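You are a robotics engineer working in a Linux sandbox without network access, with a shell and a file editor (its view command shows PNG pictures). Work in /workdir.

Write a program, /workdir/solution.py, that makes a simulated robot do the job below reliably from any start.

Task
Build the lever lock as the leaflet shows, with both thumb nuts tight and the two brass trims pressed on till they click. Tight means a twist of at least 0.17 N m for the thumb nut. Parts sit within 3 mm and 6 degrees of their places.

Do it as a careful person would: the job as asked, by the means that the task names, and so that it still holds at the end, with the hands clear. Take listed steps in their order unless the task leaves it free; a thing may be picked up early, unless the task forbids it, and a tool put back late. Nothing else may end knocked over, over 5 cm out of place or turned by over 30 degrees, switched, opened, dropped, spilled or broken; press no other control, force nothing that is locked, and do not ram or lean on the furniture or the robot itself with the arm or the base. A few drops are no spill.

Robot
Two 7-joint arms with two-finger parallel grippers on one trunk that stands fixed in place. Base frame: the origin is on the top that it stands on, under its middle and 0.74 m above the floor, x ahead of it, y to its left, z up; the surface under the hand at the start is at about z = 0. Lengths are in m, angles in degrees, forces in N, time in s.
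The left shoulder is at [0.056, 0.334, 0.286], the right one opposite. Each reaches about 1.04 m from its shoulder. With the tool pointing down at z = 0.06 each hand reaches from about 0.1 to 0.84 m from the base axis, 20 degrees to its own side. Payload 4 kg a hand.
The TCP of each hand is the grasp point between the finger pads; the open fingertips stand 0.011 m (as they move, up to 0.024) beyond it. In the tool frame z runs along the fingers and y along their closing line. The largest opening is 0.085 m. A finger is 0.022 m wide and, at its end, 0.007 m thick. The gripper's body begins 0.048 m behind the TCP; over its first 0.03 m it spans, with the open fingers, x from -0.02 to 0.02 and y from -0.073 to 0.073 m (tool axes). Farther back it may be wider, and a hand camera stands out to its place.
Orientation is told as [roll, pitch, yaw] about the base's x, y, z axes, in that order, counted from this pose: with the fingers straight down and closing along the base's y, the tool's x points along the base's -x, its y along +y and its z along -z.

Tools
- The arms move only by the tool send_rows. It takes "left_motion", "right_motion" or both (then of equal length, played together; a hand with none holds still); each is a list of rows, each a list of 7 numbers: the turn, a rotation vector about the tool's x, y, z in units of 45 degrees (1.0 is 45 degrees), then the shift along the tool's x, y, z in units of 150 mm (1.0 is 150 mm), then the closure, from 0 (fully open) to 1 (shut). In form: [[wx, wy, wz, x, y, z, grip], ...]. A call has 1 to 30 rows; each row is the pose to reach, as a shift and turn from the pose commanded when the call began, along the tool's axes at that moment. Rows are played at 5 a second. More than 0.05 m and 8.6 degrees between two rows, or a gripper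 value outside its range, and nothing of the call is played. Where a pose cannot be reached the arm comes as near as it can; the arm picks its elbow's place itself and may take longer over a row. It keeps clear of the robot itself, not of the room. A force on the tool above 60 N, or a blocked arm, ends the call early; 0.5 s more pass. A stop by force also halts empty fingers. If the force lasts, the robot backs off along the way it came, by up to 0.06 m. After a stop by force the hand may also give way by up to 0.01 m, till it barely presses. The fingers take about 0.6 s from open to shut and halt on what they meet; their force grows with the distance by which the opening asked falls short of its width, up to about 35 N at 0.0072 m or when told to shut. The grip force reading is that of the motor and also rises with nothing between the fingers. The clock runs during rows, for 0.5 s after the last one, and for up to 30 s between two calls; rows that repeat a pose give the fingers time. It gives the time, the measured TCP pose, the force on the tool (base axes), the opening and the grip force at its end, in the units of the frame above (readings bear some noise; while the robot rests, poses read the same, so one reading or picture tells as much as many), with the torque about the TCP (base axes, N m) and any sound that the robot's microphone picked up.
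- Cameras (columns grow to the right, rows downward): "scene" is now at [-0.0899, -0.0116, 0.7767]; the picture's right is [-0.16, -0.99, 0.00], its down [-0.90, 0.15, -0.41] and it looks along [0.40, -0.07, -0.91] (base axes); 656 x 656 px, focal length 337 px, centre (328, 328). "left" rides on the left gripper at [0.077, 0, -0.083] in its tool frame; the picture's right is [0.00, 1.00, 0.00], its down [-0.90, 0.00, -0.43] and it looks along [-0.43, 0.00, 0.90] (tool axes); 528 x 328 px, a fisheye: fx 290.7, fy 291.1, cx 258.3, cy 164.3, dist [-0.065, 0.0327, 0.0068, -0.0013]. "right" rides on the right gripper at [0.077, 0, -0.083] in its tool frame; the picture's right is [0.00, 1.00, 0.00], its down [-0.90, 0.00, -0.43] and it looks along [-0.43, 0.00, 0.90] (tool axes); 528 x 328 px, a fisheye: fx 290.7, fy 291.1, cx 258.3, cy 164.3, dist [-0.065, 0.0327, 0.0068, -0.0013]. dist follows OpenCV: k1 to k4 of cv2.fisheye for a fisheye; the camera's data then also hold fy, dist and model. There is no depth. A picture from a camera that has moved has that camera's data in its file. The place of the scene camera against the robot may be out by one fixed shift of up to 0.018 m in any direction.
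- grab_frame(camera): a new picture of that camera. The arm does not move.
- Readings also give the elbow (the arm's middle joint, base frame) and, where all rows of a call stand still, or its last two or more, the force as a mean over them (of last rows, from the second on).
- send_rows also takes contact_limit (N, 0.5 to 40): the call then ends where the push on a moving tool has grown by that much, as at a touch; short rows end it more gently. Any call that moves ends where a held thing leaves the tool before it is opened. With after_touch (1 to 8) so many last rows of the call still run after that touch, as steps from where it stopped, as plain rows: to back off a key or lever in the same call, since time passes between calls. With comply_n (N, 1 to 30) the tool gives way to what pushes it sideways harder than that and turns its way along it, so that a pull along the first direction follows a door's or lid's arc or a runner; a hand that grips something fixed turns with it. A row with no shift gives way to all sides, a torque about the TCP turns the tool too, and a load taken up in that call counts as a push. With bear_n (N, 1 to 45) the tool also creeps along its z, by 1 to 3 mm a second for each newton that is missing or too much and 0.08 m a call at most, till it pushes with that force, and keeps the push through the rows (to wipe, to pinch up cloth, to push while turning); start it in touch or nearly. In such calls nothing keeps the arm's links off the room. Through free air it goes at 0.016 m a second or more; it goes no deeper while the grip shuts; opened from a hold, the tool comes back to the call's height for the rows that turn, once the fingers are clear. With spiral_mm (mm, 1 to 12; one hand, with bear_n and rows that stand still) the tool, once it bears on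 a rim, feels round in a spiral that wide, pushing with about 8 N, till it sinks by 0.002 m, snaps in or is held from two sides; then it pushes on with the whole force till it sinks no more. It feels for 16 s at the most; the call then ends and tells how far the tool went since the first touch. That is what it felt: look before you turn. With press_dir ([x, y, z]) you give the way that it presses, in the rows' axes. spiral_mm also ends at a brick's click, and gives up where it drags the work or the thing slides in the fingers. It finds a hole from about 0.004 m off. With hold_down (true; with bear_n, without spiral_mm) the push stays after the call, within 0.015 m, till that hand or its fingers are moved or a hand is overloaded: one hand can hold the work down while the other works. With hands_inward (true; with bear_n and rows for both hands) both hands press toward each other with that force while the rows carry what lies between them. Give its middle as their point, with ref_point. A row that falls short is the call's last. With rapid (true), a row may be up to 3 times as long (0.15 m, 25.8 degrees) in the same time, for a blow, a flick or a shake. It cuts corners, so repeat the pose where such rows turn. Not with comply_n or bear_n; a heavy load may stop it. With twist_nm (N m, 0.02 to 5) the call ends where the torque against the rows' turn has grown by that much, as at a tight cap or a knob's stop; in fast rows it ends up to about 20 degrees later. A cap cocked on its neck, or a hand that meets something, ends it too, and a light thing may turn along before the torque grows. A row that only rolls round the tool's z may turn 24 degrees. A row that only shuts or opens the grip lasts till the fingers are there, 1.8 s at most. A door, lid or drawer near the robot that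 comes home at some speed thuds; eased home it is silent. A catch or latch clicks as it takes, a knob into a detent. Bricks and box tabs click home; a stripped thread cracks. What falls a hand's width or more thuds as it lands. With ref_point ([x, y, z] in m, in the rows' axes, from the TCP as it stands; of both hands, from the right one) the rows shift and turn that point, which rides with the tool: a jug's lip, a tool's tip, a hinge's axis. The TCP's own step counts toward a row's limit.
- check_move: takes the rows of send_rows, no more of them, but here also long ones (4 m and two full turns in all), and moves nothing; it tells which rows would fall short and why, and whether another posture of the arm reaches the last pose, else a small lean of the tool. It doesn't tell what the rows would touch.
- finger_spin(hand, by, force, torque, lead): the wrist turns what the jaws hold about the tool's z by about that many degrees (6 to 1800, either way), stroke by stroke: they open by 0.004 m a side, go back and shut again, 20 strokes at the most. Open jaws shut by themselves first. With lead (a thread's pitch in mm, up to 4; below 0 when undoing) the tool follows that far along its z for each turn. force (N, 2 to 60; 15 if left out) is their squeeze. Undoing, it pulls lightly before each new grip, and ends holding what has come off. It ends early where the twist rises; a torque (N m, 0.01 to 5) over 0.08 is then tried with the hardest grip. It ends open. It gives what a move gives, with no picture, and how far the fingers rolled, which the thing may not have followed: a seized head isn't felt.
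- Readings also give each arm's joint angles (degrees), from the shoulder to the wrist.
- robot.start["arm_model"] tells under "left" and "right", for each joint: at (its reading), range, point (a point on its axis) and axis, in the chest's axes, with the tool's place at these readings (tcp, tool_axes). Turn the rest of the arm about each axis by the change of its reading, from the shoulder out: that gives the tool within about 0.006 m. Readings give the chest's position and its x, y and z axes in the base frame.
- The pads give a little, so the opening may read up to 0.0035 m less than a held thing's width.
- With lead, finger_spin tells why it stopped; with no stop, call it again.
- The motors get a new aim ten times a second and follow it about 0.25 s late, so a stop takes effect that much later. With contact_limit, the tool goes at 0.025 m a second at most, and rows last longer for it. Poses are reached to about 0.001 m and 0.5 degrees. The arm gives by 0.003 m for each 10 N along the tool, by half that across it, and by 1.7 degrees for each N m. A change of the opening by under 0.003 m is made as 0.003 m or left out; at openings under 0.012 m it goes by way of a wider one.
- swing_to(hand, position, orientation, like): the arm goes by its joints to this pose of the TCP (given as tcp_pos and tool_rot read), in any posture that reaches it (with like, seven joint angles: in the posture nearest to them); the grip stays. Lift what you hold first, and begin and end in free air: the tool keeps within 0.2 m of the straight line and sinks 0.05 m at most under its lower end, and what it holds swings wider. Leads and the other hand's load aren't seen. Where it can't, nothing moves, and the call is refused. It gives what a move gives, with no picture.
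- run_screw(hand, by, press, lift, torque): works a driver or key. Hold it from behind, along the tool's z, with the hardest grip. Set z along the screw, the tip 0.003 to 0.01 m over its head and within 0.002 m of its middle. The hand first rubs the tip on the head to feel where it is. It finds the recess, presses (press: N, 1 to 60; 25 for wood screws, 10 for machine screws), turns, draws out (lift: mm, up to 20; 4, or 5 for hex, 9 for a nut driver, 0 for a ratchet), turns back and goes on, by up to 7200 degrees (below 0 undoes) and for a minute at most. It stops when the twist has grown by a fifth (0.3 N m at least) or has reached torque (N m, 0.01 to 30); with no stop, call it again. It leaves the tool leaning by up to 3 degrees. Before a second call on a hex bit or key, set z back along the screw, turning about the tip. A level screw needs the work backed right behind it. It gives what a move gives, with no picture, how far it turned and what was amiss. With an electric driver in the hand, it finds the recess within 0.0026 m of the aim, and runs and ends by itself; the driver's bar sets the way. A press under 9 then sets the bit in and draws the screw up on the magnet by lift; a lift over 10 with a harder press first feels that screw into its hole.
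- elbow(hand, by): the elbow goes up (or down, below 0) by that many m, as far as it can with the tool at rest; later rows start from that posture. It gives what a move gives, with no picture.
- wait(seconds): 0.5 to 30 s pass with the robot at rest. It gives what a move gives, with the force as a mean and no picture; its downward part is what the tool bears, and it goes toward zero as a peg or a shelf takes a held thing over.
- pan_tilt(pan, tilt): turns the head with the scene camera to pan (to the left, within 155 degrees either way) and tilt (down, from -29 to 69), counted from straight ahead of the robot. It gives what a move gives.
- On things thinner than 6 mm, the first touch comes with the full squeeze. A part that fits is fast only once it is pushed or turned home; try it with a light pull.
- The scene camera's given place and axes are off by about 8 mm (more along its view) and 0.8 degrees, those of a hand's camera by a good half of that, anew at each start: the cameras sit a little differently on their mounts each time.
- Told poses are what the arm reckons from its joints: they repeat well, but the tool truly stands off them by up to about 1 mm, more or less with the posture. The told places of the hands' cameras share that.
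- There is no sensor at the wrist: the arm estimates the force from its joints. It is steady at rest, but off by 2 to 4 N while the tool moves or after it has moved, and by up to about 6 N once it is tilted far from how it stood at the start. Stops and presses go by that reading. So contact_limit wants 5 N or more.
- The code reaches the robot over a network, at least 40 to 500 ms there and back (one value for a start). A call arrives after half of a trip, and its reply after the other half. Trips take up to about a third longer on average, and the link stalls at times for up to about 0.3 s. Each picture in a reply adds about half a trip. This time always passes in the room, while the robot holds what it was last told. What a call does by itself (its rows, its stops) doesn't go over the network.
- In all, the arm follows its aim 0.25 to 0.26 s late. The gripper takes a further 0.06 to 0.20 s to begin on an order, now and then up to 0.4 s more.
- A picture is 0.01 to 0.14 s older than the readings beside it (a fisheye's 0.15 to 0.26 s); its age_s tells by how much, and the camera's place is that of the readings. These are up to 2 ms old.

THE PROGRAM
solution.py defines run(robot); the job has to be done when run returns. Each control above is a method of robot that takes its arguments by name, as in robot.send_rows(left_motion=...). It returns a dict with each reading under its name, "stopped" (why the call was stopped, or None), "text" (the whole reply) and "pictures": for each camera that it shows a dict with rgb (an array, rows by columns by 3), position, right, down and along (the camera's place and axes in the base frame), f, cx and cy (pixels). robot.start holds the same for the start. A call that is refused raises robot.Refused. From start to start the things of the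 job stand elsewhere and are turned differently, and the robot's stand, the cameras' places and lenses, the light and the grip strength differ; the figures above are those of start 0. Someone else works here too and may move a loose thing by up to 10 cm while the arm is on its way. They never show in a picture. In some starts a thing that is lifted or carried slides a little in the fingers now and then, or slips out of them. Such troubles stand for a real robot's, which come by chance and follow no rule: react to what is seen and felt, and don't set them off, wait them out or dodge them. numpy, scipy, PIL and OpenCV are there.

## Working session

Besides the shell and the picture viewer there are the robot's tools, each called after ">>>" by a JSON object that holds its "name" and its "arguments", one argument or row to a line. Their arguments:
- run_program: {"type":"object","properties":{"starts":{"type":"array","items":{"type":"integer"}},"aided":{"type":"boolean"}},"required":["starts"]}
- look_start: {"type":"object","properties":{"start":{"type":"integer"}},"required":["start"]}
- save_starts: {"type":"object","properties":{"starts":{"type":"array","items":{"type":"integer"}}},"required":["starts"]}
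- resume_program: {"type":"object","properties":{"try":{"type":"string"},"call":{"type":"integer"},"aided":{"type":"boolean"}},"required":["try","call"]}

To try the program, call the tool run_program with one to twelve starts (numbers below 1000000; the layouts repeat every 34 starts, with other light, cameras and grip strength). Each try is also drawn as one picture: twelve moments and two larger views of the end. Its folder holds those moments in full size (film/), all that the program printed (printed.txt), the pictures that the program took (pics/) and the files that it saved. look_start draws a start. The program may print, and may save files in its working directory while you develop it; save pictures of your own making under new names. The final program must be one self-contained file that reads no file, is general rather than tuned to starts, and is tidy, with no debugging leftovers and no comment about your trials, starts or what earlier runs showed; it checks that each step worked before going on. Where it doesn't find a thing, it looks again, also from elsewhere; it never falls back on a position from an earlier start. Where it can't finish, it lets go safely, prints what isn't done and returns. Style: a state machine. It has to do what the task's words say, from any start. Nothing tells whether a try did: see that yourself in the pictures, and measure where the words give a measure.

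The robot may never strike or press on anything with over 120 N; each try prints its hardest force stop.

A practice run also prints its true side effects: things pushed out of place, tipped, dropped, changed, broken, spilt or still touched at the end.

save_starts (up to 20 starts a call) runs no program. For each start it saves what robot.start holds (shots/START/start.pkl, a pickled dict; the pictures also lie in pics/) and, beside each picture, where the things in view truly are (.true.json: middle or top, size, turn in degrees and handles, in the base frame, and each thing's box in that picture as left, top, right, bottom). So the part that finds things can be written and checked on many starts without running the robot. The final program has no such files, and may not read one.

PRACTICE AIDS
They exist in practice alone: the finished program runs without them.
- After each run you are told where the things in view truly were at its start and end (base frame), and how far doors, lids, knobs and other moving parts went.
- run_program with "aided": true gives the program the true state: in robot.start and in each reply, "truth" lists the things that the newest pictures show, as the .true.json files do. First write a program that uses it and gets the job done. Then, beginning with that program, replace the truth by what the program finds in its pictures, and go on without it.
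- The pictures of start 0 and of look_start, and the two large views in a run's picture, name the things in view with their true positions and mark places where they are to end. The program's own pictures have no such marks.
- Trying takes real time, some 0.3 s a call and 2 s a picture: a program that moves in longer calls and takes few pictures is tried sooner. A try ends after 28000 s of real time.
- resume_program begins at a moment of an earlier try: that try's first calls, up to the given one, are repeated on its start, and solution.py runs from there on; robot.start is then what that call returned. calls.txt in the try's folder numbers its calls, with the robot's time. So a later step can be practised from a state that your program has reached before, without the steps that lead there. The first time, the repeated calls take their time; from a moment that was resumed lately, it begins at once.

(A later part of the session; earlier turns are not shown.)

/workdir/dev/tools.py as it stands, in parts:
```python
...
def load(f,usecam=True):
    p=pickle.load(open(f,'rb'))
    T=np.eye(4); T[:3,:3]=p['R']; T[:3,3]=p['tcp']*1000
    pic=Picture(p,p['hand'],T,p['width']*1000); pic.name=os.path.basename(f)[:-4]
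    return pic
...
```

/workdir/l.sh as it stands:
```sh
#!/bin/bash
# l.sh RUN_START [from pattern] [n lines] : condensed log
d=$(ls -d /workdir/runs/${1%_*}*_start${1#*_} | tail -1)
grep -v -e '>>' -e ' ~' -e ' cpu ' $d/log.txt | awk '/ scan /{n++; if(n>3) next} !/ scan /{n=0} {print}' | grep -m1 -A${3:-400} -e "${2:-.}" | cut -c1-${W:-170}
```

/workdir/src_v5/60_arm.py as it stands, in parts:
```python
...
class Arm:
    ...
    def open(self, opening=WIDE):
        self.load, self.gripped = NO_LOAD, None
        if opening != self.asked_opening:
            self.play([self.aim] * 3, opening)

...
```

>>> {"name": "run_program", "arguments": {
  "starts": [273,278,279,284,285,289,293,295,296,300]
}}

```text
start 273: the program ran to its end; ended at 1595 s after 724 calls; force stops 0; side effects: none; picture: runs/029_start273/film.png
truly, at the start (base frame, m): latch bolt middle [0.373, 0.278, 0.009], turned -77.0 degrees; latch spring middle [0.478, -0.271, 0.007], turned 39.0 degrees; latch follower middle [0.372, 0.147, 0.011], turned 44.0 degrees; snib slide middle [0.44, 0.078, 0.01], turned 136.0 degrees; dead bolt middle [0.258, 0.071, 0.012], turned 2.0 degrees; red lever plate middle [0.478, -0.112, 0.018], turned -93.0 degrees; blue lever plate middle [0.417, -0.203, 0.018], turned -93.0 degrees; yellow lever plate middle [0.483, -0.018, 0.018], turned -93.0 degrees; green lever plate middle [0.427, -0.015, 0.018], turned -93.0 degrees; purple lever plate middle [0.422, -0.109, 0.018], turned -93.0 degrees; key barrel middle [0.579, 0.149, 0.011], turned 150.0 degrees; spacer sleeve middle [0.464, -0.433, 0.013], turned -54.0 degrees; spacer sleeve middle [0.513, -0.338, 0.013], turned -130.0 degrees; clear lock plate middle [0.254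, -0.378, 0.009], turned 109.0 degrees; spindle knob middle [0.552, -0.416, 0.034], turned 6.0 degrees; lever key middle [0.471, -0.315, 0.044], turned -90.0 degrees
truly, at the end (base frame, m): latch bolt middle [0.324, -0.077, 0.031], turned -90.0 degrees; latch spring middle [0.328, -0.161, 0.029], turned 90.0 degrees; latch follower middle [0.295, -0.135, 0.033], turned -90.0 degrees; snib slide middle [0.261, -0.185, 0.032], turned -90.0 degrees; dead bolt middle [0.284, -0.065, 0.034], turned -90.0 degrees; red lever plate middle [0.285, -0.083, 0.028], turned -90.0 degrees; blue lever plate middle [0.285, -0.083, 0.032], turned -90.0 degrees; yellow lever plate middle [0.285, -0.083, 0.036], turned -90.0 degrees; green lever plate middle [0.285, -0.083, 0.04], turned -90.0 degrees; purple lever plate middle [0.285, -0.083, 0.044], turned -90.0 degrees; key barrel middle [0.259, -0.088, 0.033], turned -88.0 degrees; spacer sleeve middle [0.253, -0.054, 0.035], turned 11.0 degrees; spacer sleeve middle [0.305, -0.17, 0.035], turned -20.0 degrees; clear lock plate middle [0.293, -0.11, 0.056], turned -90.0 degrees; spindle knob middle [0.284, -0.138, 0.059], turned 90.0 degrees; lever key middle [0.257, -0.088, 0.058], turned -90.0 degrees
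The lock is built.

start 278: the program ran to its end; ended at 1739 s after 839 calls; force stops 0; side effects: none; picture: runs/029_start278/film.png
truly, at the start (base frame, m): latch bolt middle [0.317, 0.114, 0.009], turned -136.0 degrees; latch spring middle [0.355, -0.352, 0.007], turned -131.0 degrees; latch follower middle [0.116, 0.233, 0.011], turned 59.0 degrees; snib slide middle [0.277, 0.015, 0.01], turned 146.0 degrees; dead bolt middle [0.103, 0.171, 0.012], turned -4.0 degrees; red lever plate middle [0.484, -0.112, 0.018], turned -94.0 degrees; blue lever plate middle [0.421, -0.202, 0.018], turned -94.0 degrees; yellow lever plate middle [0.492, -0.018, 0.018], turned -94.0 degrees; green lever plate middle [0.436, -0.014, 0.018], turned -94.0 degrees; purple lever plate middle [0.428, -0.108, 0.018], turned -94.0 degrees; key barrel middle [0.222, 0.11, 0.011], turned -39.0 degrees; spacer sleeve middle [0.173, -0.122, 0.013], turned 64.0 degrees; spacer sleeve middle [0.362, -0.236, 0.013], turned -58.0 degrees; clear lock plate middle [0.216, -0.391, 0.009], turned -126.0 degrees; spindle knob middle [0.458, -0.48, 0.034], turned -22.0 degrees; lever key middle [0.471, -0.315, 0.044], turned -90.0 degrees
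truly, at the end (base frame, m): latch bolt middle [0.324, -0.077, 0.031], turned -90.0 degrees; latch spring middle [0.328, -0.161, 0.029], turned -90.0 degrees; latch follower middle [0.295, -0.135, 0.033], turned -90.0 degrees; snib slide middle [0.261, -0.185, 0.032], turned -90.0 degrees; dead bolt middle [0.285, -0.064, 0.034], turned -90.0 degrees; yellow lever plate middle [0.285, -0.083, 0.036], turned -91.0 degrees; green lever plate middle [0.285, -0.083, 0.04], turned -90.0 degrees; purple lever plate middle [0.285, -0.083, 0.044], turned -91.0 degrees; key barrel middle [0.259, -0.088, 0.033], turned -90.0 degrees; spacer sleeve middle [0.304, -0.17, 0.035], turned 38.0 degrees; spacer sleeve middle [0.253, -0.054, 0.035], turned -12.0 degrees; clear lock plate middle [0.293, -0.11, 0.056], turned -91.0 degrees; spindle knob middle [0.286, -0.138, 0.059], turned 1.0 degrees; lever key middle [0.258, -0.089, 0.058], turned -87.0 degrees; thumb nut middle [0.305, -0.17, 0.058], turned -61.0 degrees; thumb nut middle [0.253, -0.054, 0.058], turned 90.0 degrees
key: it slipped out of the right hand
key: the fingers did not close on it
key: it does not go into its place
The lock is built.

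start 279: the program ran to its end; ended at 1532 s after 698 calls; force stops 0; side effects: none; picture: runs/029_start279/film.png
truly, at the start (base frame, m): latch bolt middle [0.307, 0.772, 0.009], turned -74.0 degrees; latch spring middle [0.564, 0.135, 0.007], turned 144.0 degrees; latch follower middle [0.408, 0.625, 0.011], turned -178.0 degrees; snib slide middle [0.163, 0.389, 0.01], turned -61.0 degrees; dead bolt middle [0.195, 0.526, 0.012], turned -137.0 degrees; red lever plate middle [0.471, 0.386, 0.018], turned -87.0 degrees; blue lever plate middle [0.42, 0.289, 0.018], turned -87.0 degrees; yellow lever plate middle [0.466, 0.48, 0.018], turned -87.0 degrees; green lever plate middle [0.41, 0.477, 0.018], turned -87.0 degrees; purple lever plate middle [0.415, 0.383, 0.018], turned -87.0 degrees; key barrel middle [0.359, 0.576, 0.011], turned 107.0 degrees; spacer sleeve middle [0.423, 0.078, 0.013], turned 139.0 degrees; spacer sleeve middle [0.463, 0.069, 0.013], turned -142.0 degrees; clear lock plate middle [0.206, 0.192, 0.009], turned 82.0 degrees; spindle knob middle [0.337, 0.202, 0.034], turned 95.0 degrees; lever key middle [0.475, 0.194, 0.044], turned -92.0 degrees
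truly, at the end (base frame, m): latch bolt middle [0.324, 0.422, 0.031], turned -91.0 degrees; latch spring middle [0.328, 0.34, 0.029], turned -90.0 degrees; latch follower middle [0.294, 0.364, 0.033], turned -90.0 degrees; snib slide middle [0.262, 0.315, 0.032], turned -91.0 degrees; dead bolt middle [0.285, 0.436, 0.034], turned -90.0 degrees; red lever plate middle [0.285, 0.418, 0.028], turned -90.0 degrees; blue lever plate middle [0.285, 0.418, 0.032], turned -90.0 degrees; green lever plate middle [0.286, 0.418, 0.04], turned -90.0 degrees; purple lever plate middle [0.286, 0.418, 0.044], turned -90.0 degrees; key barrel middle [0.258, 0.411, 0.033], turned -90.0 degrees; spacer sleeve middle [0.253, 0.446, 0.035], turned 160.0 degrees; spacer sleeve middle [0.305, 0.33, 0.035], turned 151.0 degrees; clear lock plate middle [0.293, 0.389, 0.056], turned -90.0 degrees; spindle knob middle [0.284, 0.361, 0.059], turned -180.0 degrees; lever key middle [0.258, 0.411, 0.058], turned -92.0 degrees; thumb nut middle [0.305, 0.33, 0.058], turned -134.0 degrees
spring: the left arm was stopped on its way
follower: it slipped out of the left hand
The lock is built.

start 284: the program ran to its end; ended at 1732 s after 850 calls; force stops 1, the hardest at 60 N; side effects: none; picture: runs/029_start284/film.png
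truly, at the start (base frame, m): latch bolt middle [0.142, 0.069, 0.009], turned -87.0 degrees; latch spring middle [0.693, 0.225, 0.007], turned -147.0 degrees; latch follower middle [0.041, -0.114, 0.011], turned 103.0 degrees; snib slide middle [0.206, -0.094, 0.01], turned -116.0 degrees; dead bolt middle [0.279, -0.087, 0.012], turned 73.0 degrees; red lever plate middle [0.383, 0.177, 0.018], turned 10.0 degrees; blue lever plate middle [0.485, 0.138, 0.018], turned 10.0 degrees; yellow lever plate middle [0.29, 0.161, 0.018], turned 10.0 degrees; green lever plate middle [0.3, 0.106, 0.018], turned 10.0 degrees; purple lever plate middle [0.392, 0.122, 0.018], turned 10.0 degrees; key barrel middle [0.295, -0.205, 0.011], turned 133.0 degrees; spacer sleeve middle [0.733, 0.04, 0.013], turned -13.0 degrees; spacer sleeve middle [0.372, -0.1, 0.013], turned -154.0 degrees; clear lock plate middle [0.632, -0.105, 0.009], turned 99.0 degrees; spindle knob middle [0.75, 0.194, 0.034], turned -155.0 degrees; lever key middle [0.598, 0.163, 0.044], turned -1.0 degrees
truly, at the end (base frame, m): latch bolt middle [0.378, 0.024, 0.031], turned 0.0 degrees; latch spring middle [0.46, 0.028, 0.029], turned 180.0 degrees; latch follower middle [0.435, -0.005, 0.033], turned 0.0 degrees; snib slide middle [0.485, -0.04, 0.032], turned 0.0 degrees; dead bolt middle [0.365, -0.015, 0.034], turned 0.0 degrees; yellow lever plate middle [0.383, -0.015, 0.036], turned 0.0 degrees; green lever plate middle [0.383, -0.015, 0.04], turned 0.0 degrees; purple lever plate middle [0.383, -0.015, 0.044], turned -1.0 degrees; key barrel middle [0.388, -0.041, 0.033], turned -1.0 degrees; spacer sleeve middle [0.47, 0.004, 0.035], turned -167.0 degrees; clear lock plate middle [0.41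, -0.007, 0.056], turned 0.0 degrees; spindle knob middle [0.438, -0.015, 0.059], turned 180.0 degrees; lever key middle [0.389, -0.041, 0.058], turned 1.0 degrees; thumb nut middle [0.47, 0.005, 0.058], turned -36.0 degrees; thumb nut middle [0.354, -0.047, 0.058], turned 92.0 degrees; knob rose middle [0.438, -0.015, 0.055], turned 160.0 degrees
thumb nut: it slipped out of the left hand
thumb nut: it slipped out of the right hand
The lock is built.

start 285: the program ran to its end; ended at 1668 s after 671 calls; force stops 0; side effects: none; picture: runs/029_start285/film.png
truly, at the start (base frame, m): latch bolt middle [0.209, 0.486, 0.009], turned 153.0 degrees; latch spring middle [0.38, -0.025, 0.007], turned 22.0 degrees; latch follower middle [0.237, 0.301, 0.011], turned 171.0 degrees; snib slide middle [0.081, 0.237, 0.01], turned 114.0 degrees; dead bolt middle [0.349, 0.314, 0.012], turned -4.0 degrees; red lever plate middle [0.382, 0.129, 0.018], turned -90.0 degrees; blue lever plate middle [0.327, 0.035, 0.018], turned -90.0 degrees; yellow lever plate middle [0.382, 0.223, 0.018], turned -90.0 degrees; green lever plate middle [0.326, 0.223, 0.018], turned -90.0 degrees; purple lever plate middle [0.326, 0.129, 0.018], turned -90.0 degrees; key barrel middle [0.263, 0.363, 0.011], turned -67.0 degrees; spacer sleeve middle [0.021, 0.083, 0.013], turned -117.0 degrees; spacer sleeve middle [0.384, -0.092, 0.021], turned -43.0 degrees; clear lock plate middle [0.154, -0.175, 0.009], turned -90.0 degrees; spindle knob middle [0.476, -0.17, 0.034], turned -29.0 degrees; lever key middle [0.364, -0.121, 0.044], turned -90.0 degrees
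truly, at the end (base frame, m): latch bolt middle [0.224, 0.123, 0.031], turned -90.0 degrees; latch spring middle [0.228, 0.04, 0.029], turned -90.0 degrees; latch follower middle [0.195, 0.066, 0.033], turned -90.0 degrees; snib slide middle [0.161, 0.015, 0.032], turned -90.0 degrees; dead bolt middle [0.185, 0.136, 0.034], turned -90.0 degrees; red lever plate middle [0.185, 0.118, 0.028], turned -90.0 degrees; blue lever plate middle [0.185, 0.118, 0.032], turned -90.0 degrees; yellow lever plate middle [0.185, 0.117, 0.036], turned -90.0 degrees; green lever plate middle [0.185, 0.117, 0.04], turned -90.0 degrees; purple lever plate middle [0.185, 0.118, 0.044], turned -90.0 degrees; key barrel middle [0.159, 0.112, 0.033], turned -91.0 degrees; spacer sleeve middle [0.205, 0.031, 0.035], turned -121.0 degrees; spacer sleeve middle [0.153, 0.145, 0.035], turned -4.0 degrees; clear lock plate middle [0.194, 0.091, 0.056], turned -90.0 degrees; spindle knob middle [0.476, -0.17, 0.034], turned -29.0 degrees; thumb nut middle [0.205, 0.03, 0.058], turned 41.0 degrees
clear plate: it slipped out of the left hand
round trim: it slipped out of the right hand
round trim: the right arm was stopped on its way
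round trim: the right hand finds no way there
round trim: the left arm cannot make way
round trim: the left arm cannot make way
round trim: the left arm cannot make way
round trim: the right hand finds no way there
round trim: the left arm cannot make way
round trim: the left arm cannot make way
round trim: the left arm cannot make way
round trim: the left arm cannot make way
round trim: the left arm cannot make way
round trim: too many tries to get over troubles
Not done: round trim, key, knob

start 289: the program ran to its end; ended at 1569 s after 735 calls; force stops 0; side effects: none; picture: runs/029_start289/film.png
truly, at the start (base frame, m): latch bolt middle [0.097, 0.645, 0.009], turned 160.0 degrees; latch spring middle [0.186, 0.308, 0.007], turned 70.0 degrees; latch follower middle [0.38, 0.671, 0.011], turned 100.0 degrees; snib slide middle [0.254, 0.568, 0.01], turned -91.0 degrees; dead bolt middle [0.365, 0.606, 0.012], turned 162.0 degrees; red lever plate middle [0.491, 0.393, 0.018], turned -90.0 degrees; blue lever plate middle [0.435, 0.299, 0.018], turned -90.0 degrees; yellow lever plate middle [0.49, 0.487, 0.018], turned -90.0 degrees; green lever plate middle [0.434, 0.487, 0.018], turned -90.0 degrees; purple lever plate middle [0.435, 0.393, 0.018], turned -90.0 degrees; key barrel middle [0.22, 0.521, 0.011], turned -155.0 degrees; spacer sleeve middle [0.381, 0.204, 0.013], turned -147.0 degrees; spacer sleeve middle [0.249, 0.268, 0.013], turned -122.0 degrees; clear lock plate middle [0.223, 0.125, 0.009], turned 104.0 degrees; spindle knob middle [0.335, 0.262, 0.034], turned 173.0 degrees; lever key middle [0.476, 0.122, 0.044], turned -101.0 degrees
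truly, at the end (base frame, m): latch bolt middle [0.324, 0.422, 0.031], turned -91.0 degrees; latch spring middle [0.328, 0.339, 0.029], turned 91.0 degrees; latch follower middle [0.295, 0.364, 0.033], turned -90.0 degrees; snib slide middle [0.262, 0.315, 0.032], turned -89.0 degrees; dead bolt middle [0.285, 0.436, 0.034], turned -90.0 degrees; green lever plate middle [0.285, 0.417, 0.04], turned -91.0 degrees; purple lever plate middle [0.285, 0.418, 0.044], turned -90.0 degrees; key barrel middle [0.259, 0.411, 0.033], turned -91.0 degrees; spacer sleeve middle [0.253, 0.446, 0.035], turned -150.0 degrees; spacer sleeve middle [0.305, 0.329, 0.035], turned -97.0 degrees; clear lock plate middle [0.293, 0.389, 0.056], turned -90.0 degrees; spindle knob middle [0.285, 0.361, 0.059], turned -91.0 degrees; lever key middle [0.258, 0.411, 0.058], turned -89.0 degrees; thumb nut middle [0.253, 0.446, 0.058], turned 50.0 degrees; thumb nut middle [0.305, 0.33, 0.058], turned 22.0 degrees; knob rose middle [0.285, 0.361, 0.055], turned -150.0 degrees
The lock is built.

start 293: the program ran to its end; ended at 1596 s after 688 calls; force stops 0; side effects: none; picture: runs/029_start293/film.png
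truly, at the start (base frame, m): latch bolt middle [0.323, 0.568, 0.009], turned 89.0 degrees; latch spring middle [0.498, 0.607, 0.007], turned -41.0 degrees; latch follower middle [0.23, 0.768, 0.011], turned 5.0 degrees; snib slide middle [0.172, 0.645, 0.01], turned 10.0 degrees; dead bolt middle [-0.001, 0.578, 0.012], turned 156.0 degrees; red lever plate middle [0.484, 0.38, 0.018], turned -91.0 degrees; blue lever plate middle [0.426, 0.287, 0.018], turned -91.0 degrees; yellow lever plate middle [0.486, 0.474, 0.018], turned -91.0 degrees; green lever plate middle [0.43, 0.475, 0.018], turned -91.0 degrees; purple lever plate middle [0.428, 0.381, 0.018], turned -91.0 degrees; key barrel middle [0.383, 0.66, 0.011], turned 60.0 degrees; spacer sleeve middle [0.19, 0.336, 0.013], turned -78.0 degrees; spacer sleeve middle [0.114, 0.198, 0.013], turned -91.0 degrees; clear lock plate middle [0.29, 0.179, 0.009], turned -86.0 degrees; spindle knob middle [0.58, 0.123, 0.034], turned -93.0 degrees; lever key middle [0.463, 0.175, 0.044], turned -87.0 degrees
truly, at the end (base frame, m): latch bolt middle [0.325, 0.422, 0.031], turned -90.0 degrees; latch spring middle [0.328, 0.34, 0.029], turned 90.0 degrees; latch follower middle [0.295, 0.364, 0.033], turned -90.0 degrees; snib slide middle [0.262, 0.315, 0.032], turned -90.0 degrees; dead bolt middle [0.286, 0.435, 0.034], turned -90.0 degrees; red lever plate middle [0.285, 0.418, 0.028], turned -90.0 degrees; yellow lever plate middle [0.286, 0.418, 0.036], turned -91.0 degrees; green lever plate middle [0.286, 0.418, 0.04], turned -90.0 degrees; purple lever plate middle [0.286, 0.418, 0.044], turned -90.0 degrees; key barrel middle [0.259, 0.411, 0.033], turned -90.0 degrees; spacer sleeve middle [0.305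, 0.33, 0.035], turned -46.0 degrees; spacer sleeve middle [0.253, 0.445, 0.035], turned -64.0 degrees; clear lock plate middle [0.294, 0.389, 0.056], turned -90.0 degrees; spindle knob middle [0.285, 0.361, 0.059], turned 0.0 degrees; lever key middle [0.258, 0.411, 0.058], turned -89.0 degrees; thumb nut middle [0.253, 0.446, 0.058], turned -63.0 degrees
The lock is built.

start 295: the program ran to its end; ended at 1542 s after 715 calls; force stops 0; side effects: none; picture: runs/029_start295/film.png
truly, at the start (base frame, m): latch bolt middle [0.161, -0.029, 0.009], turned 29.0 degrees; latch spring middle [0.425, -0.129, 0.007], turned 11.0 degrees; latch follower middle [0.024, -0.145, 0.011], turned -58.0 degrees; snib slide middle [0.224, 0.075, 0.01], turned 55.0 degrees; dead bolt middle [0.207, -0.173, 0.012], turned -153.0 degrees; red lever plate middle [0.403, 0.196, 0.018], turned -1.0 degrees; blue lever plate middle [0.496, 0.139, 0.018], turned -1.0 degrees; yellow lever plate middle [0.309, 0.197, 0.018], turned -1.0 degrees; green lever plate middle [0.308, 0.141, 0.018], turned -1.0 degrees; purple lever plate middle [0.402, 0.14, 0.018], turned -1.0 degrees; key barrel middle [0.123, 0.086, 0.011], turned 97.0 degrees; spacer sleeve middle [0.701, 0.034, 0.013], turned -32.0 degrees; spacer sleeve middle [0.607, 0.055, 0.013], turned 175.0 degrees; clear lock plate middle [0.642, -0.105, 0.009], turned -53.0 degrees; spindle knob middle [0.719, 0.111, 0.042], turned -27.0 degrees; lever key middle [0.636, 0.182, 0.044], turned 0.0 degrees
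truly, at the end (base frame, m): latch bolt middle [0.378, 0.025, 0.031], turned 0.0 degrees; latch spring middle [0.461, 0.028, 0.029], turned 0.0 degrees; latch follower middle [0.435, -0.005, 0.033], turned 1.0 degrees; snib slide middle [0.485, -0.04, 0.032], turned 0.0 degrees; dead bolt middle [0.365, -0.015, 0.034], turned 0.0 degrees; blue lever plate middle [0.383, -0.015, 0.032], turned 0.0 degrees; green lever plate middle [0.383, -0.015, 0.04], turned 0.0 degrees; purple lever plate middle [0.383, -0.015, 0.044], turned 0.0 degrees; key barrel middle [0.388, -0.042, 0.033], turned 0.0 degrees; spacer sleeve middle [0.469, 0.005, 0.035], turned 1.0 degrees; clear lock plate middle [0.41, -0.007, 0.056], turned 0.0 degrees; spindle knob middle [0.438, -0.014, 0.059], turned -89.0 degrees; lever key middle [0.388, -0.043, 0.058], turned 1.0 degrees; thumb nut middle [0.47, 0.005, 0.058], turned -53.0 degrees; thumb nut middle [0.354, -0.047, 0.058], turned 59.0 degrees; knob rose middle [0.438, -0.015, 0.055], turned 49.0 degrees
yellow lever: the left arm cannot make way
thumb nut: it did not run down tight
round trim: it slipped out of the right hand
The lock is built.

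start 296: the program ran to its end; ended at 1459 s after 672 calls; force stops 0; side effects: none; picture: runs/029_start296/film.png
truly, at the start (base frame, m): latch bolt middle [0.189, -0.203, 0.009], turned 12.0 degrees; latch spring middle [0.573, 0.193, 0.007], turned 112.0 degrees; latch follower middle [0.251, -0.086, 0.011], turned -134.0 degrees; snib slide middle [0.255, -0.002, 0.01], turned 28.0 degrees; dead bolt middle [0.125, 0.076, 0.012], turned -151.0 degrees; red lever plate middle [0.411, 0.176, 0.018], turned -6.0 degrees; blue lever plate middle [0.498, 0.111, 0.018], turned -6.0 degrees; yellow lever plate middle [0.317, 0.185, 0.018], turned -6.0 degrees; green lever plate middle [0.311, 0.13, 0.018], turned -6.0 degrees; purple lever plate middle [0.405, 0.12, 0.018], turned -6.0 degrees; key barrel middle [0.227, 0.178, 0.011], turned -57.0 degrees; spacer sleeve middle [0.558, 0.044, 0.013], turned -146.0 degrees; spacer sleeve middle [0.776, 0.001, 0.013], turned 134.0 degrees; clear lock plate middle [0.614, -0.102, 0.009], turned 153.0 degrees; spindle knob middle [0.669, 0.026, 0.034], turned -162.0 degrees; lever key middle [0.615, 0.171, 0.044], turned 0.0 degrees
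truly, at the end (base frame, m): latch bolt middle [0.378, 0.024, 0.031], turned 0.0 degrees; latch spring middle [0.461, 0.028, 0.029], turned -180.0 degrees; latch follower middle [0.435, -0.005, 0.033], turned 0.0 degrees; snib slide middle [0.485, -0.039, 0.032], turned 1.0 degrees; dead bolt middle [0.365, -0.015, 0.034], turned 0.0 degrees; green lever plate middle [0.383, -0.015, 0.04], turned 0.0 degrees; purple lever plate middle [0.383, -0.015, 0.044], turned 0.0 degrees; key barrel middle [0.388, -0.041, 0.033], turned 1.0 degrees; spacer sleeve middle [0.47, 0.005, 0.035], turned -85.0 degrees; clear lock plate middle [0.41, -0.007, 0.056], turned 0.0 degrees; spindle knob middle [0.437, -0.015, 0.059], turned -179.0 degrees; lever key middle [0.388, -0.041, 0.058], turned 1.0 degrees; thumb nut middle [0.354, -0.047, 0.058], turned 132.0 degrees; thumb nut middle [0.47, 0.005, 0.058], turned 128.0 degrees; knob rose middle [0.438, -0.015, 0.055], turned 159.0 degrees; keyhole shield middle [0.388, -0.045, 0.055], turned -2.0 degrees
key barrel: the left arm cannot make way
The lock is built.

start 300: the program ran to its end; ended at 1519 s after 686 calls; force stops 0; side effects: none; picture: runs/029_start300/film.png
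truly, at the start (base frame, m): latch bolt middle [0.218, 0.053, 0.009], turned 77.0 degrees; latch spring middle [0.28, 0.051, 0.007], turned -44.0 degrees; latch follower middle [0.208, -0.062, 0.011], turned 142.0 degrees; snib slide middle [0.138, 0.178, 0.01], turned -120.0 degrees; dead bolt middle [0.282, -0.086, 0.012], turned 80.0 degrees; red lever plate middle [0.427, 0.191, 0.018], turned 5.0 degrees; blue lever plate middle [0.525, 0.143, 0.018], turned 5.0 degrees; yellow lever plate middle [0.333, 0.184, 0.018], turned 5.0 degrees; green lever plate middle [0.338, 0.128, 0.018], turned 5.0 degrees; purple lever plate middle [0.431, 0.135, 0.018], turned 5.0 degrees; key barrel middle [0.045, 0.118, 0.011], turned -26.0 degrees; spacer sleeve middle [0.683, 0.257, 0.013], turned -132.0 degrees; spacer sleeve middle [0.539, -0.039, 0.013], turned 117.0 degrees; clear lock plate middle [0.709, -0.093, 0.009], turned -52.0 degrees; spindle knob middle [0.715, 0.071, 0.034], turned 78.0 degrees; lever key middle [0.619, 0.175, 0.044], turned 1.0 degrees
truly, at the end (base frame, m): latch bolt middle [0.378, 0.024, 0.031], turned 0.0 degrees; latch spring middle [0.459, 0.028, 0.029], turned 0.0 degrees; latch follower middle [0.435, -0.005, 0.033], turned 0.0 degrees; snib slide middle [0.485, -0.04, 0.032], turned 0.0 degrees; dead bolt middle [0.365, -0.015, 0.034], turned 0.0 degrees; green lever plate middle [0.383, -0.015, 0.04], turned -1.0 degrees; purple lever plate middle [0.383, -0.015, 0.044], turned 0.0 degrees; key barrel middle [0.388, -0.041, 0.033], turned 0.0 degrees; spacer sleeve middle [0.47, 0.005, 0.035], turned -134.0 degrees; clear lock plate middle [0.411, -0.007, 0.056], turned 0.0 degrees; spindle knob middle [0.438, -0.015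, 0.059], turned 90.0 degrees; lever key middle [0.388, -0.042, 0.058], turned 0.0 degrees; thumb nut middle [0.354, -0.047, 0.058], turned 76.0 degrees; thumb nut middle [0.47, 0.005, 0.058], turned -150.0 degrees; knob rose middle [0.439, -0.015, 0.055], turned 39.0 degrees; keyhole shield middle [0.389, -0.045, 0.055], turned 1.0 degrees
The lock is built.
```

```bash
cd /workdir && W=260 ./l.sh 029_285 "plan round trim" 70; grep -c EXCEPTION runs/029*/log.txt
```

```text
621 1459s plan round trim right 8.44 True 5.00 5.00 7.38 0.45 33 0.00
627 1490s close look 0.83 [0.06 -0.35 0.00] [0.00 -0.00 4.24] 0
630 1495s down [0.26 0.50 -0.51] 43 43.50
631 1497s closed 32.50 33 [-0.10 0.20 -0.50]
632 1499s high carry
633 1501s !! send_rows stopped in row 4 (right hand): the held thing left the tool; the commanded pose is now the measured one []
633 1501s TROUBLE carry it slipped out of the right hand
642 1535s identify [0.87 0.94]
642 1535s examined 0.94 [-50.94 321.69 4.01] [-2.48 2.95 0.10] 0.63 [355.17 7.50]
642 1535s plan round trim right 8.01 True 5.44 5.00 6.94 0.47 33 0.00
650 1584s REFUSED swing_to swing_to was refused: it found no way there; nothing moved {'hand': 'right', 'position': [-0.051, 0.32, 0.14], 'orientation': [0.469, 5.422, -82.55], 'like': [83.003, 59.397, -46.728, 54.968, 42.312, 74.196, -23.579]}
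651 1584s REFUSED swing_to swing_to was refused: it found no way there; nothing moved {'hand': 'right', 'position': [-0.046, 0.259, 0.208], 'orientation': [-2.978, 7.441, -68.036], 'like': [75.202, 47.449, -48.564, 68.184, 32.356, 70.598, -7.79]}
653 1588s REFUSED swing_to swing_to was refused: it found no way there; nothing moved {'hand': 'right', 'position': [-0.051, 0.32, 0.14], 'orientation': [0.469, 5.422, -82.55], 'like': [83.003, 59.397, -46.728, 54.968, 42.312, 74.196, -23.579]}
655 1590s TROUBLE approach the right arm was stopped on its way
656 1590s plan round trim right 8.03 True 5.62 5.00 6.97 0.45 33 0.00
660 1613s close look 0.82 [0.87 0.26 0.00] [0.00 -0.00 -0.16] 1
663 1618s down [-0.05 -0.05 -0.52] 43 42.80
664 1620s closed 32.50 33 [-0.70 -0.40 -0.50]
665 1622s high carry
666 1623s TROUBLE carry the right hand finds no way there
666 1623s high carry
666 1623s TROUBLE carry the left arm cannot make way
666 1623s high carry
666 1623s TROUBLE carry the left arm cannot make way
666 1623s high carry
666 1623s TROUBLE carry the left arm cannot make way
666 1623s high carry
666 1623s TROUBLE carry the right hand finds no way there
666 1623s high carry
666 1623s TROUBLE carry the left arm cannot make way
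666 1623s high carry
666 1623s TROUBLE carry the left arm cannot make way
666 1623s high carry
666 1623s TROUBLE carry the left arm cannot make way
666 1623s high carry
666 1623s TROUBLE carry the left arm cannot make way
666 1623s high carry
666 1623s TROUBLE carry the left arm cannot make way
666 1623s TROUBLE recover too many tries to get over troubles
runs/029_start273/log.txt:0
runs/029_start278/log.txt:0
runs/029_start279/log.txt:0
runs/029_start284/log.txt:0
runs/029_start285/log.txt:0
runs/029_start289/log.txt:0
runs/029_start293/log.txt:0
runs/029_start295/log.txt:0
runs/029_start296/log.txt:0
runs/029_start300/log.txt:0
```

View /workdir/runs/029_start285/film.png

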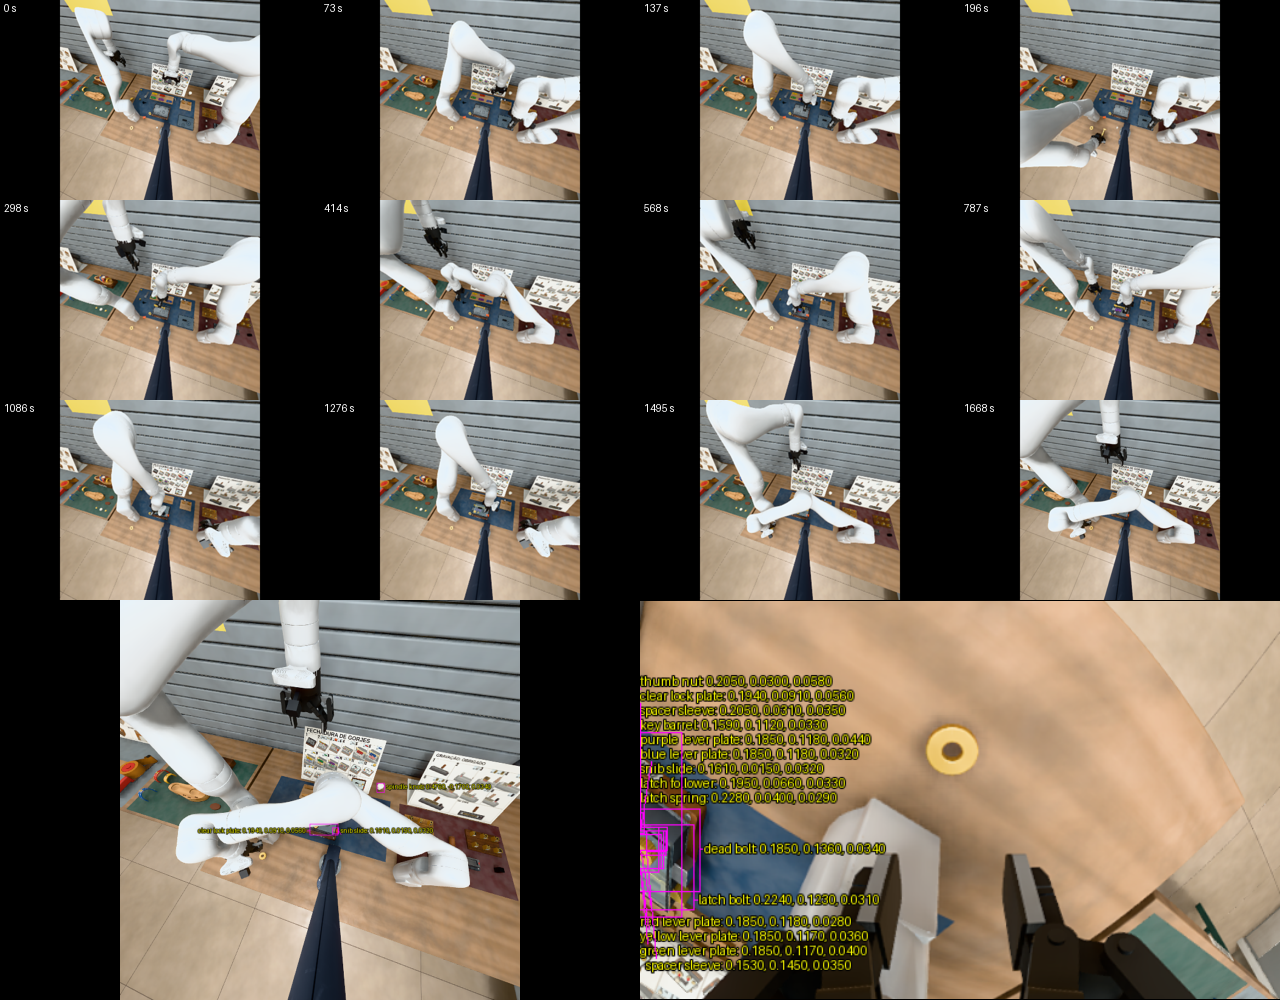

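```bash
cd /workdir && cat dev/pk.py dev/fake.py; sed -n 1,60p dev/t_plan.py; python - <<'E'
import pickle
s=pickle.load(open('/workdir/shots/13/start.pkl','rb'))
print(s['arm_model']['left']['range'])
E
```

```text
"""tools + loaders for the harness' pickles"""
exec(open('/workdir/dev/tools.py').read())
_n,_s=note,show
exec(open('/workdir/dev/r_dev.py').read())
note,show=_n,_s
_G['robot']=object()
def rundir(r): return sorted(glob.glob(f'/workdir/runs/{r}*'))[-1]
def pic(r,n):
    f=glob.glob(f'{rundir(r)}/p{n:03d}_*.pkl')[0]; p=_load(f); p.name=os.path.basename(f)[:-4]; return p
def states(r):
    """call number -> (job, state name, calls, pics)"""
    out=[]
    for f in glob.glob(f'{rundir(r)}/st/*.pkl'): out.append((float(f[:-4].split('_')[-1]),f))
    return [f for _,f in sorted(out)]
def state_at(r,t):
    return _load(min(states(r),key=lambda f:abs(float(f[:-4].split('_')[-1])-t)))
def raw(p,s=2,box=None):
    return overlay(p,[],s=s,box=box or [0,0,528,328])
# kinematic stand-in for the robot, for testing planners offline
exec(open('/workdir/dev/tools.py').read())
class Fake:
    class Refused(Exception): pass
    def __init__(s,k):
        s.start=pickle.load(open(f'/workdir/shots/{k}/start.pkl','rb')); s.r=dict(s.start); s.t=0; s.log=[]
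        s.L={h:Limb(s.start['arm_model'][h],np.array(s.start['chest position'])) for h in ('left','right')}
    def set(s,h,q):
        T=s.L[h].frames(q)[2]; s.r=dict(s.r); s.r[h+'_joint angles']=q; s.r[h+'_tcp_pos']=T[:3,3]/1000
        s.r[h+'_tool_rot']=Rotation.from_matrix((T@DOWN)[:3,:3]).as_euler('xyz',degrees=True); return s.r
    def swing_to(s,hand,position,orientation,like):
        d=np.abs(np.array(like)-s.r[hand+'_joint angles']).max(); s.t+=d/20+0.5; s.log.append((hand[0],round(d)))
        return s.set(hand,np.array(like))
    def send_rows(s,**k):
        for h in ('left','right'):
            if h+'_motion' in k:
                q=np.array(s.r[h+'_joint angles']); T=s.L[h].frames(q)[2]
                for row in k[h+'_motion']:
                    q=s.L[h].solve(q,T@shift(*np.array(row[3:6])*150)@turn(*np.array(row[:3])*45)); s.t+=0.2
                s.set(h,q)
        s.t+=0.5
        return s.r
    def grab_frame(s,camera): return s.r
CASES=pickle.load(open('/workdir/dev/cases.pkl','rb'))
time.sleep=lambda t:None
exec(open('/workdir/dev/tools.py').read())
KINDS={K.name:K for K in [s[0] for s in STEPS]+BOARDS}
class A: pass
def setup(k):
    d=pickle.load(open(f'/workdir/dev/bench/{k}.pkl','rb')); C=d['case']; b=Bench(C,room_of(k,C))
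    b.loose=[Part(KINDS[n],T,w) for n,T,w,_ in d['loose']]
    for K,T,t in true_poses(k):
        if K in (SPRING,BARREL,KEY) or (K is KNOB and t<5) or K in LEVERS:
            T=shift(z=-apply(T,K.shape.points)[:,2].min())@T if apply(T,K.shape.points)[:,2].min()<2 else T
            b.loose=[p for p in b.loose if p.kind is not K]+[Part(K,T)]
    s=pickle.load(open(f'/workdir/shots/{k}/start.pkl','rb')); c=A(); c.arms=[]
    for h in ('left','right'):
        a=A(); a.side=h; a.limb=Limb(s['arm_model'][h],np.array(s['chest position'])); c.arms.append(a)
    return c,b
if __name__=='__main__':
  for k in (list(map(int,sys.argv[1:])) if sys.argv[1] not in 'ab' else range('ab'.index(sys.argv[1]),34,2)):
    c,b=setup(k); P=Planner(b); out=[]; t0=time.time()
    for K,G in STEPS:
        parts=b.of_kind(K)
        if parts:
            p=parts[0]; txt=''; t1=time.time()
            for _ in range(3):
                pl=P.plan(c.arms,parts,b.case@shift(z=K.drop)@G)
                if pl is None: txt+='NONE'; break
                txt+='%s%.0f/%.0f'%(pl.arm.side[0],pl.cost,180-tilt_of(pl.put.tool))
                p=pl.part
                if pl.final: break
                txt+='>'; p.pose=pl.put.pose
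            if time.time()-t1>8: txt+='(%.0fs)'%(time.time()-t1)
            if 'NONE' in txt or 's' in txt or '>' in txt or pl.cost>5 or len(sys.argv)<3 and sys.argv[1] not in 'ab': out.append(K.name.replace(' lever','')+':'+txt)
            b.loose.remove(p)
        b.fitted.append((K,G))
    print(k,'%.0fs'%(time.time()-t0),*out,flush=True)
[[-175.0, 175.0], [-126.0, 126.0], [-175.0, 175.0], [2.0, 145.0], [-175.0, 175.0], [-117.0, 117.0], [-175.0, 175.0]]
```

```bash
cd /workdir && W=240 ./l.sh 029_279 "." 24; echo; W=240 ./l.sh 029_295 "plan yellow" 12; echo; W=240 ./l.sh 029_296 "plan key barrel" 12; echo; grep -h "high carry" runs/029*/log.txt | wc -l;  grep "REFUSED" runs/029*/log.txt | cut -c1-330
```

```text
2 14s case [292.52 389.29 -0.35] -90.11 0.78
4 29s scan 643 216 ['lever board', 'key board', 'spring', 'latch bolt', 'blue lever', 'sleeve', 'clear plate', 'key', 'knob']
6 42s scan 427 148 ['lever board', 'spring', 'latch bolt', 'sleeve', 'key']
8 51s scan 279 101 ['lever board', 'spring', 'sleeve', 'key']
10 58s plan spring left 13.32 True 10.00 10.00 1.66 7.11 12.80 0.00
14 91s TROUBLE approach the left arm was stopped on its way
15 94s plan spring left 15.98 True 10.00 10.00 4.11 7.33 12.80 0.00
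19 126s close look 0.81 [0.53 -0.13 -0.00] [0.00 -0.00 -4.44] 0
22 133s down [-0.14 0.18 -0.34] 18.80 17.50
23 134s closed 13.20 12.80 [-0.50 -1.00 0.50]
43 170s held [0.96 0.43 0.44 0.43]
43 170s align 0.63 [-0.76 0.21 0.45] held 0.96 [0.16 0.08 -0.05] [-0.00 1.03 0.01]
46 177s insert [0.28 0.21 -0.01] [-1.20 1.30 0.80]
52 184s sits 1.27 [-0.14 0.12 -0.22] [-0.00 -0.12 -0.52]
52 184s plan latch bolt left 3.44 True 0.00 0.00 0.12 2.02 8.00 0.00
56 198s close look 0.84 [0.04 -0.02 -0.00] [-0.00 -0.00 -0.09] 0
59 205s down [0.13 0.19 -0.27] 18.00 17.50
60 207s closed 8.10 8.00 [-1.20 -0.30 -0.80]
73 221s held [0.81 0.55 0.53 0.55]
73 221s align 0.68 [-0.56 -0.06 0.43] held 0.81 [0.04 0.25 0.15] [-0.04 -0.84 -0.30]
76 230s insert [0.16 -0.00 -0.51] [-2.00 0.00 2.50]
82 238s sits 1.64 [-0.09 -0.50 -0.27] [-0.03 -0.06 -0.53]
82 238s plan snib left 6.56 True 28.00 28.00 2.90 3.67 28.00 0.00
87 251s close look 0.72 [0.26 0.88 -0.00] [0.00 -0.00 0.08] 0
90 258s down [-0.08 -0.21 0.03] 38.00 37.50

206 372s plan yellow lever right 1.78 True 0.00 0.00 0.26 0.11 26 0.00
207 374s TROUBLE approach the left arm cannot make way
208 383s plan yellow lever right 2.12 True 0.00 0.00 0.38 0.34 26 0.00
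214 415s close look 0.86 [0.88 -0.75 0.00] [0.00 -0.00 -0.34] 0
217 421s down [-0.03 0.05 -0.07] 36 36.40
218 423s closed 26.00 26 [0.70 0.90 1.00]
228 434s held [0.97 0.72 0.68 0.62]
228 434s align 0.60 [-0.70 -0.97 -0.41] held 0.97 [0.21 -0.12 0.10] [0.04 0.14 -0.18]
230 439s insert [-0.03 0.35 -1.81] [-0.10 1.00 -0.80]
236 446s sits 1.60 [-0.64 0.15 -0.32] [-0.06 0.23 0.00]
236 446s plan green lever left 1.62 True 0.00 0.00 0.10 0.12 26 0.00
243 470s close look 0.86 [-0.54 0.93 0.00] [-0.00 0.00 -0.39] 0
246 476s down [-0.07 0.11 -0.17] 36 35.60

337 610s plan key barrel right 2.37 True 0.00 0.00 0.65 1.72 17.80 0.00
338 612s TROUBLE approach the left arm cannot make way
339 622s plan key barrel right 2.83 True 0.00 0.00 0.90 1.93 17.80 0.00
345 646s close look 0.91 [-0.02 0.22 0.00] [-0.00 -0.00 -0.61] 0
348 652s down [-0.17 0.35 -0.21] 27.80 28.40
349 654s closed 16.80 17.80 [0.30 0.40 1.40]
368 684s held [0.91 0.66 0.62 0.54]
368 684s align 0.76 [-1.97 0.40 0.26] held 0.91 [-0.22 -0.20 -0.12] [-0.07 0.34 0.86]
370 690s insert [-0.02 -0.02 -0.72] [1.50 1.60 4.50]
376 697s sits 1.71 [-0.66 -0.29 0.25] [0.17 -0.19 0.14]
376 697s plan clear plate right 0.44 True 0.00 0.00 0.33 0.11 13.80 0.00
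380 715s close look 1.04 [1.23 -0.62 -0.00] [-0.00 -0.00 0.16] 0
383 721s down [-0.06 0.05 0.11] 23.80 24.40

15
runs/029_start284/log.txt:506 1032s REFUSED swing_to swing_to was refused: it found no way there; nothing moved {'hand': 'right', 'position': [0.181, 0.12, 0.059], 'orientation': [6.857, 36.504, 159.45], 'like': [81.118, 56.07, -22.771, 83.439, 46.97, 78.497, -146.321]}
runs/029_start285/log.txt:650 1584s REFUSED swing_to swing_to was refused: it found no way there; nothing moved {'hand': 'right', 'position': [-0.051, 0.32, 0.14], 'orientation': [0.469, 5.422, -82.55], 'like': [83.003, 59.397, -46.728, 54.968, 42.312, 74.196, -23.579]}
runs/029_start285/log.txt:651 1584s REFUSED swing_to swing_to was refused: it found no way there; nothing moved {'hand': 'right', 'position': [-0.046, 0.259, 0.208], 'orientation': [-2.978, 7.441, -68.036], 'like': [75.202, 47.449, -48.564, 68.184, 32.356, 70.598, -7.79]}
runs/029_start285/log.txt:653 1588s REFUSED swing_to swing_to was refused: it found no way there; nothing moved {'hand': 'right', 'position': [-0.051, 0.32, 0.14], 'orientation': [0.469, 5.422, -82.55], 'like': [83.003, 59.397, -46.728, 54.968, 42.312, 74.196, -23.579]}
```

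```bash
cd /workdir && awk '/^#(11|12|13|14|15) /{p=1} /^#16 /{p=0} p' runs/029_start279/text.txt | grep -v -e '^right' -e chest -e head -e torque -e width -e gripper_force | cut -c1-300; echo ------; awk '/^#(648|649|650|651|652|653|654|655) /{p=1} /^#656 /{p=0} p' runs/029_start285/text.txt | grep -v -e '^left' -e chest -e head -e torque -e width -e gripper_force | cut -c1-300
```

```text
#11 send_rows {}
time_s: 81.3
left_tcp_pos: [0.2459, 0.7833, 0.2397]
left_tool_rot: [0.2, 14.9, -60.1]
left_ft_force: [0.9, -1.9, -0.5]
left_mean force: [0.89, -2.05, -0.47]
left_joint angles: [-59.2, 22.5, 0.8, 93.1, 14.8, 57.6, -67.2]
left_elbow: [0.1379, 0.471, 0.675]
left joints allow a turn about the tool's z of: [280.0, -170.0]
#12 swing_to {'hand': 'right', 'position': [0.48007686198502636, -0.3275901027820339, 0.33998712059674324], 'orientation': [-6.882484015792273e-05, -0.003144622061041322, -38.13529979654606], 'like': [0.1574862351397578, 14.942032788461958, -0.0, 82.88348276080418, 1.9467774559005737e-17, 82.1744844
time_s: 85.3
left_tcp_pos: [0.246, 0.7833, 0.2396]
left_tool_rot: [0.2, 14.9, -60.1]
left_ft_force: [0.9, -2.1, -0.4]
left_joint angles: [-59.2, 22.5, 0.8, 93.1, 14.8, 57.6, -67.2]
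left_elbow: [0.1379, 0.471, 0.675]
#13 swing_to {'hand': 'left', 'position': [0.5742152667804328, 0.5002664131334404, 0.3515318184261622], 'orientation': [0.0004607231958970351, -0.008016041824514583, -133.03606087255034], 'like': [-18.478647781780495, 32.80100605045045, -1.0823676347031598e-15, 53.2631550964971, -8.299867603355961e-
time_s: 88.3
left_tcp_pos: [0.5746, 0.5, 0.351]
left_tool_rot: [0.1, 0.1, -133.0]
left_ft_force: [-2.0, -0.6, 0.1]
left_joint angles: [-18.3, 32.7, 0.4, 53.5, -0.3, 93.6, -28.4]
left_elbow: [0.2739, 0.4061, 0.6401]
#14 swing_to {'hand': 'left', 'position': [0.5814972016728188, 0.12295810566478024, 0.14], 'orientation': [-8.597471859432565e-09, -9.999999890818467, 146.68921739928965], 'like': [22.54872379354992, 49.614175451703865, 0.00862087784311487, 61.566162050218445, 1.8939307249959263, 78.64618200930869, 
time_s: 91.2
left_tcp_pos: [0.5892, 0.1126, 0.165]
left_tool_rot: [-1.1, -7.7, 146.2]
left_ft_force: [6.8, -8.3, 33.6]
left_joint angles: [23.6, 48.0, 0.1, 59.8, 2.4, 79.6, 9.8]
left_elbow: [0.349, 0.2101, 0.5671]
#15 send_rows {}
time_s: 93.9
left_tcp_pos: [0.5893, 0.1123, 0.1851]
left_tool_rot: [-1.0, -7.6, 146.2]
left_ft_force: [-0.5, -0.6, -2.2]
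left_joint angles: [23.4, 47.0, -0.1, 57.9, 2.5, 82.4, 9.8]
left_elbow: [0.345, 0.2121, 0.573]
left joints allow a turn about the tool's z of: [190.0, -210.0]
------
#648 swing_to {'hand': 'right', 'position': [0.3869906422187565, -0.34968813326670933, 0.28957011796489934], 'orientation': [2.853553282272451, -2.423670707765332, -129.59391568698348], 'like': [-40.704415097914094, 6.76451727237013, -44.65149682619712, 105.02969631992967, 9.013750576730542, 69.9582
time_s: 1577.3
right_tcp_pos: [0.3874, -0.3495, 0.2893]
right_tool_rot: [2.9, -2.5, -129.5]
right_ft_force: [-1.6, 0.0, -0.2]
right_joint angles: [-39.4, 6.7, -43.5, 105.0, 9.0, 69.9, 43.7]
right_elbow: [0.0898, -0.3641, 0.704]
#649 swing_to {'hand': 'right', 'position': [0.34046554237857546, -0.008608755105145747, 0.28025777483343367], 'orientation': [1.480335556511867, 4.174133497420167, -90.48622367211377], 'like': [13.208974542618485, 21.070571456927667, -47.5356136080272, 93.31256510274667, 15.593115412980268, 68.3658
time_s: 1580.6
right_tcp_pos: [0.34, -0.0077, 0.2801]
right_tool_rot: [1.3, 4.2, -90.3]
right_ft_force: [-0.6, 0.2, 0.4]
right_joint angles: [12.8, 21.5, -48.4, 93.1, 16.0, 68.6, 25.7]
right_elbow: [0.2071, -0.3041, 0.6791]
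#650 swing_to {'hand': 'right', 'position': [-0.03938639286250293, 0.18222783796226538, 0.25295110830067696], 'orientation': [-3.7848044028772367, 9.552229931409027, -54.71756867677499], 'like': [67.12236418315106, 35.376625641485205, -50.41973038985728, 81.5954338855637, 22.172480249229995, 66.7734
time_s: 1583.8
right_tcp_pos: [-0.0395, 0.1826, 0.2525]
right_tool_rot: [-3.7, 9.4, -54.8]
right_ft_force: [-0.8, 1.1, -0.9]
right_joint angles: [67.4, 35.5, -50.4, 81.4, 22.4, 67.0, 8.0]
right_elbow: [0.16, -0.111, 0.631]
#653 send_rows {'contact_limit': 15}
time_s: 1588.5
right_tcp_pos: [-0.0456, 0.2588, 0.2077]
right_tool_rot: [-3.2, 7.6, -67.9]
right_ft_force: [-0.2, 1.0, -0.3]
right_joint angles: [77.8, 45.1, -41.1, 68.6, 25.9, 68.3, -3.7]
right_elbow: [0.129, -0.0431, 0.5859]
right joints allow a turn about the tool's z of: [40.0, -200.0]
#655 send_rows {'contact_limit': 15}
time_s: 1589.6
right_tcp_pos: [-0.0454, 0.2586, 0.208]
right_tool_rot: [-3.1, 7.7, -67.9]
right_ft_force: [-0.1, 0.9, -0.3]
right_joint angles: [77.7, 45.0, -41.1, 68.7, 25.9, 68.3, -3.8]
right_elbow: [0.129, -0.0439, 0.586]
right hand out of reach, approached as far as the arm can: row 1 (row 1: the arm would meet the other arm; short by 0.013 m and 2.0 degrees)
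right joints allow a turn about the tool's z of: [40.0, -200.0]
```

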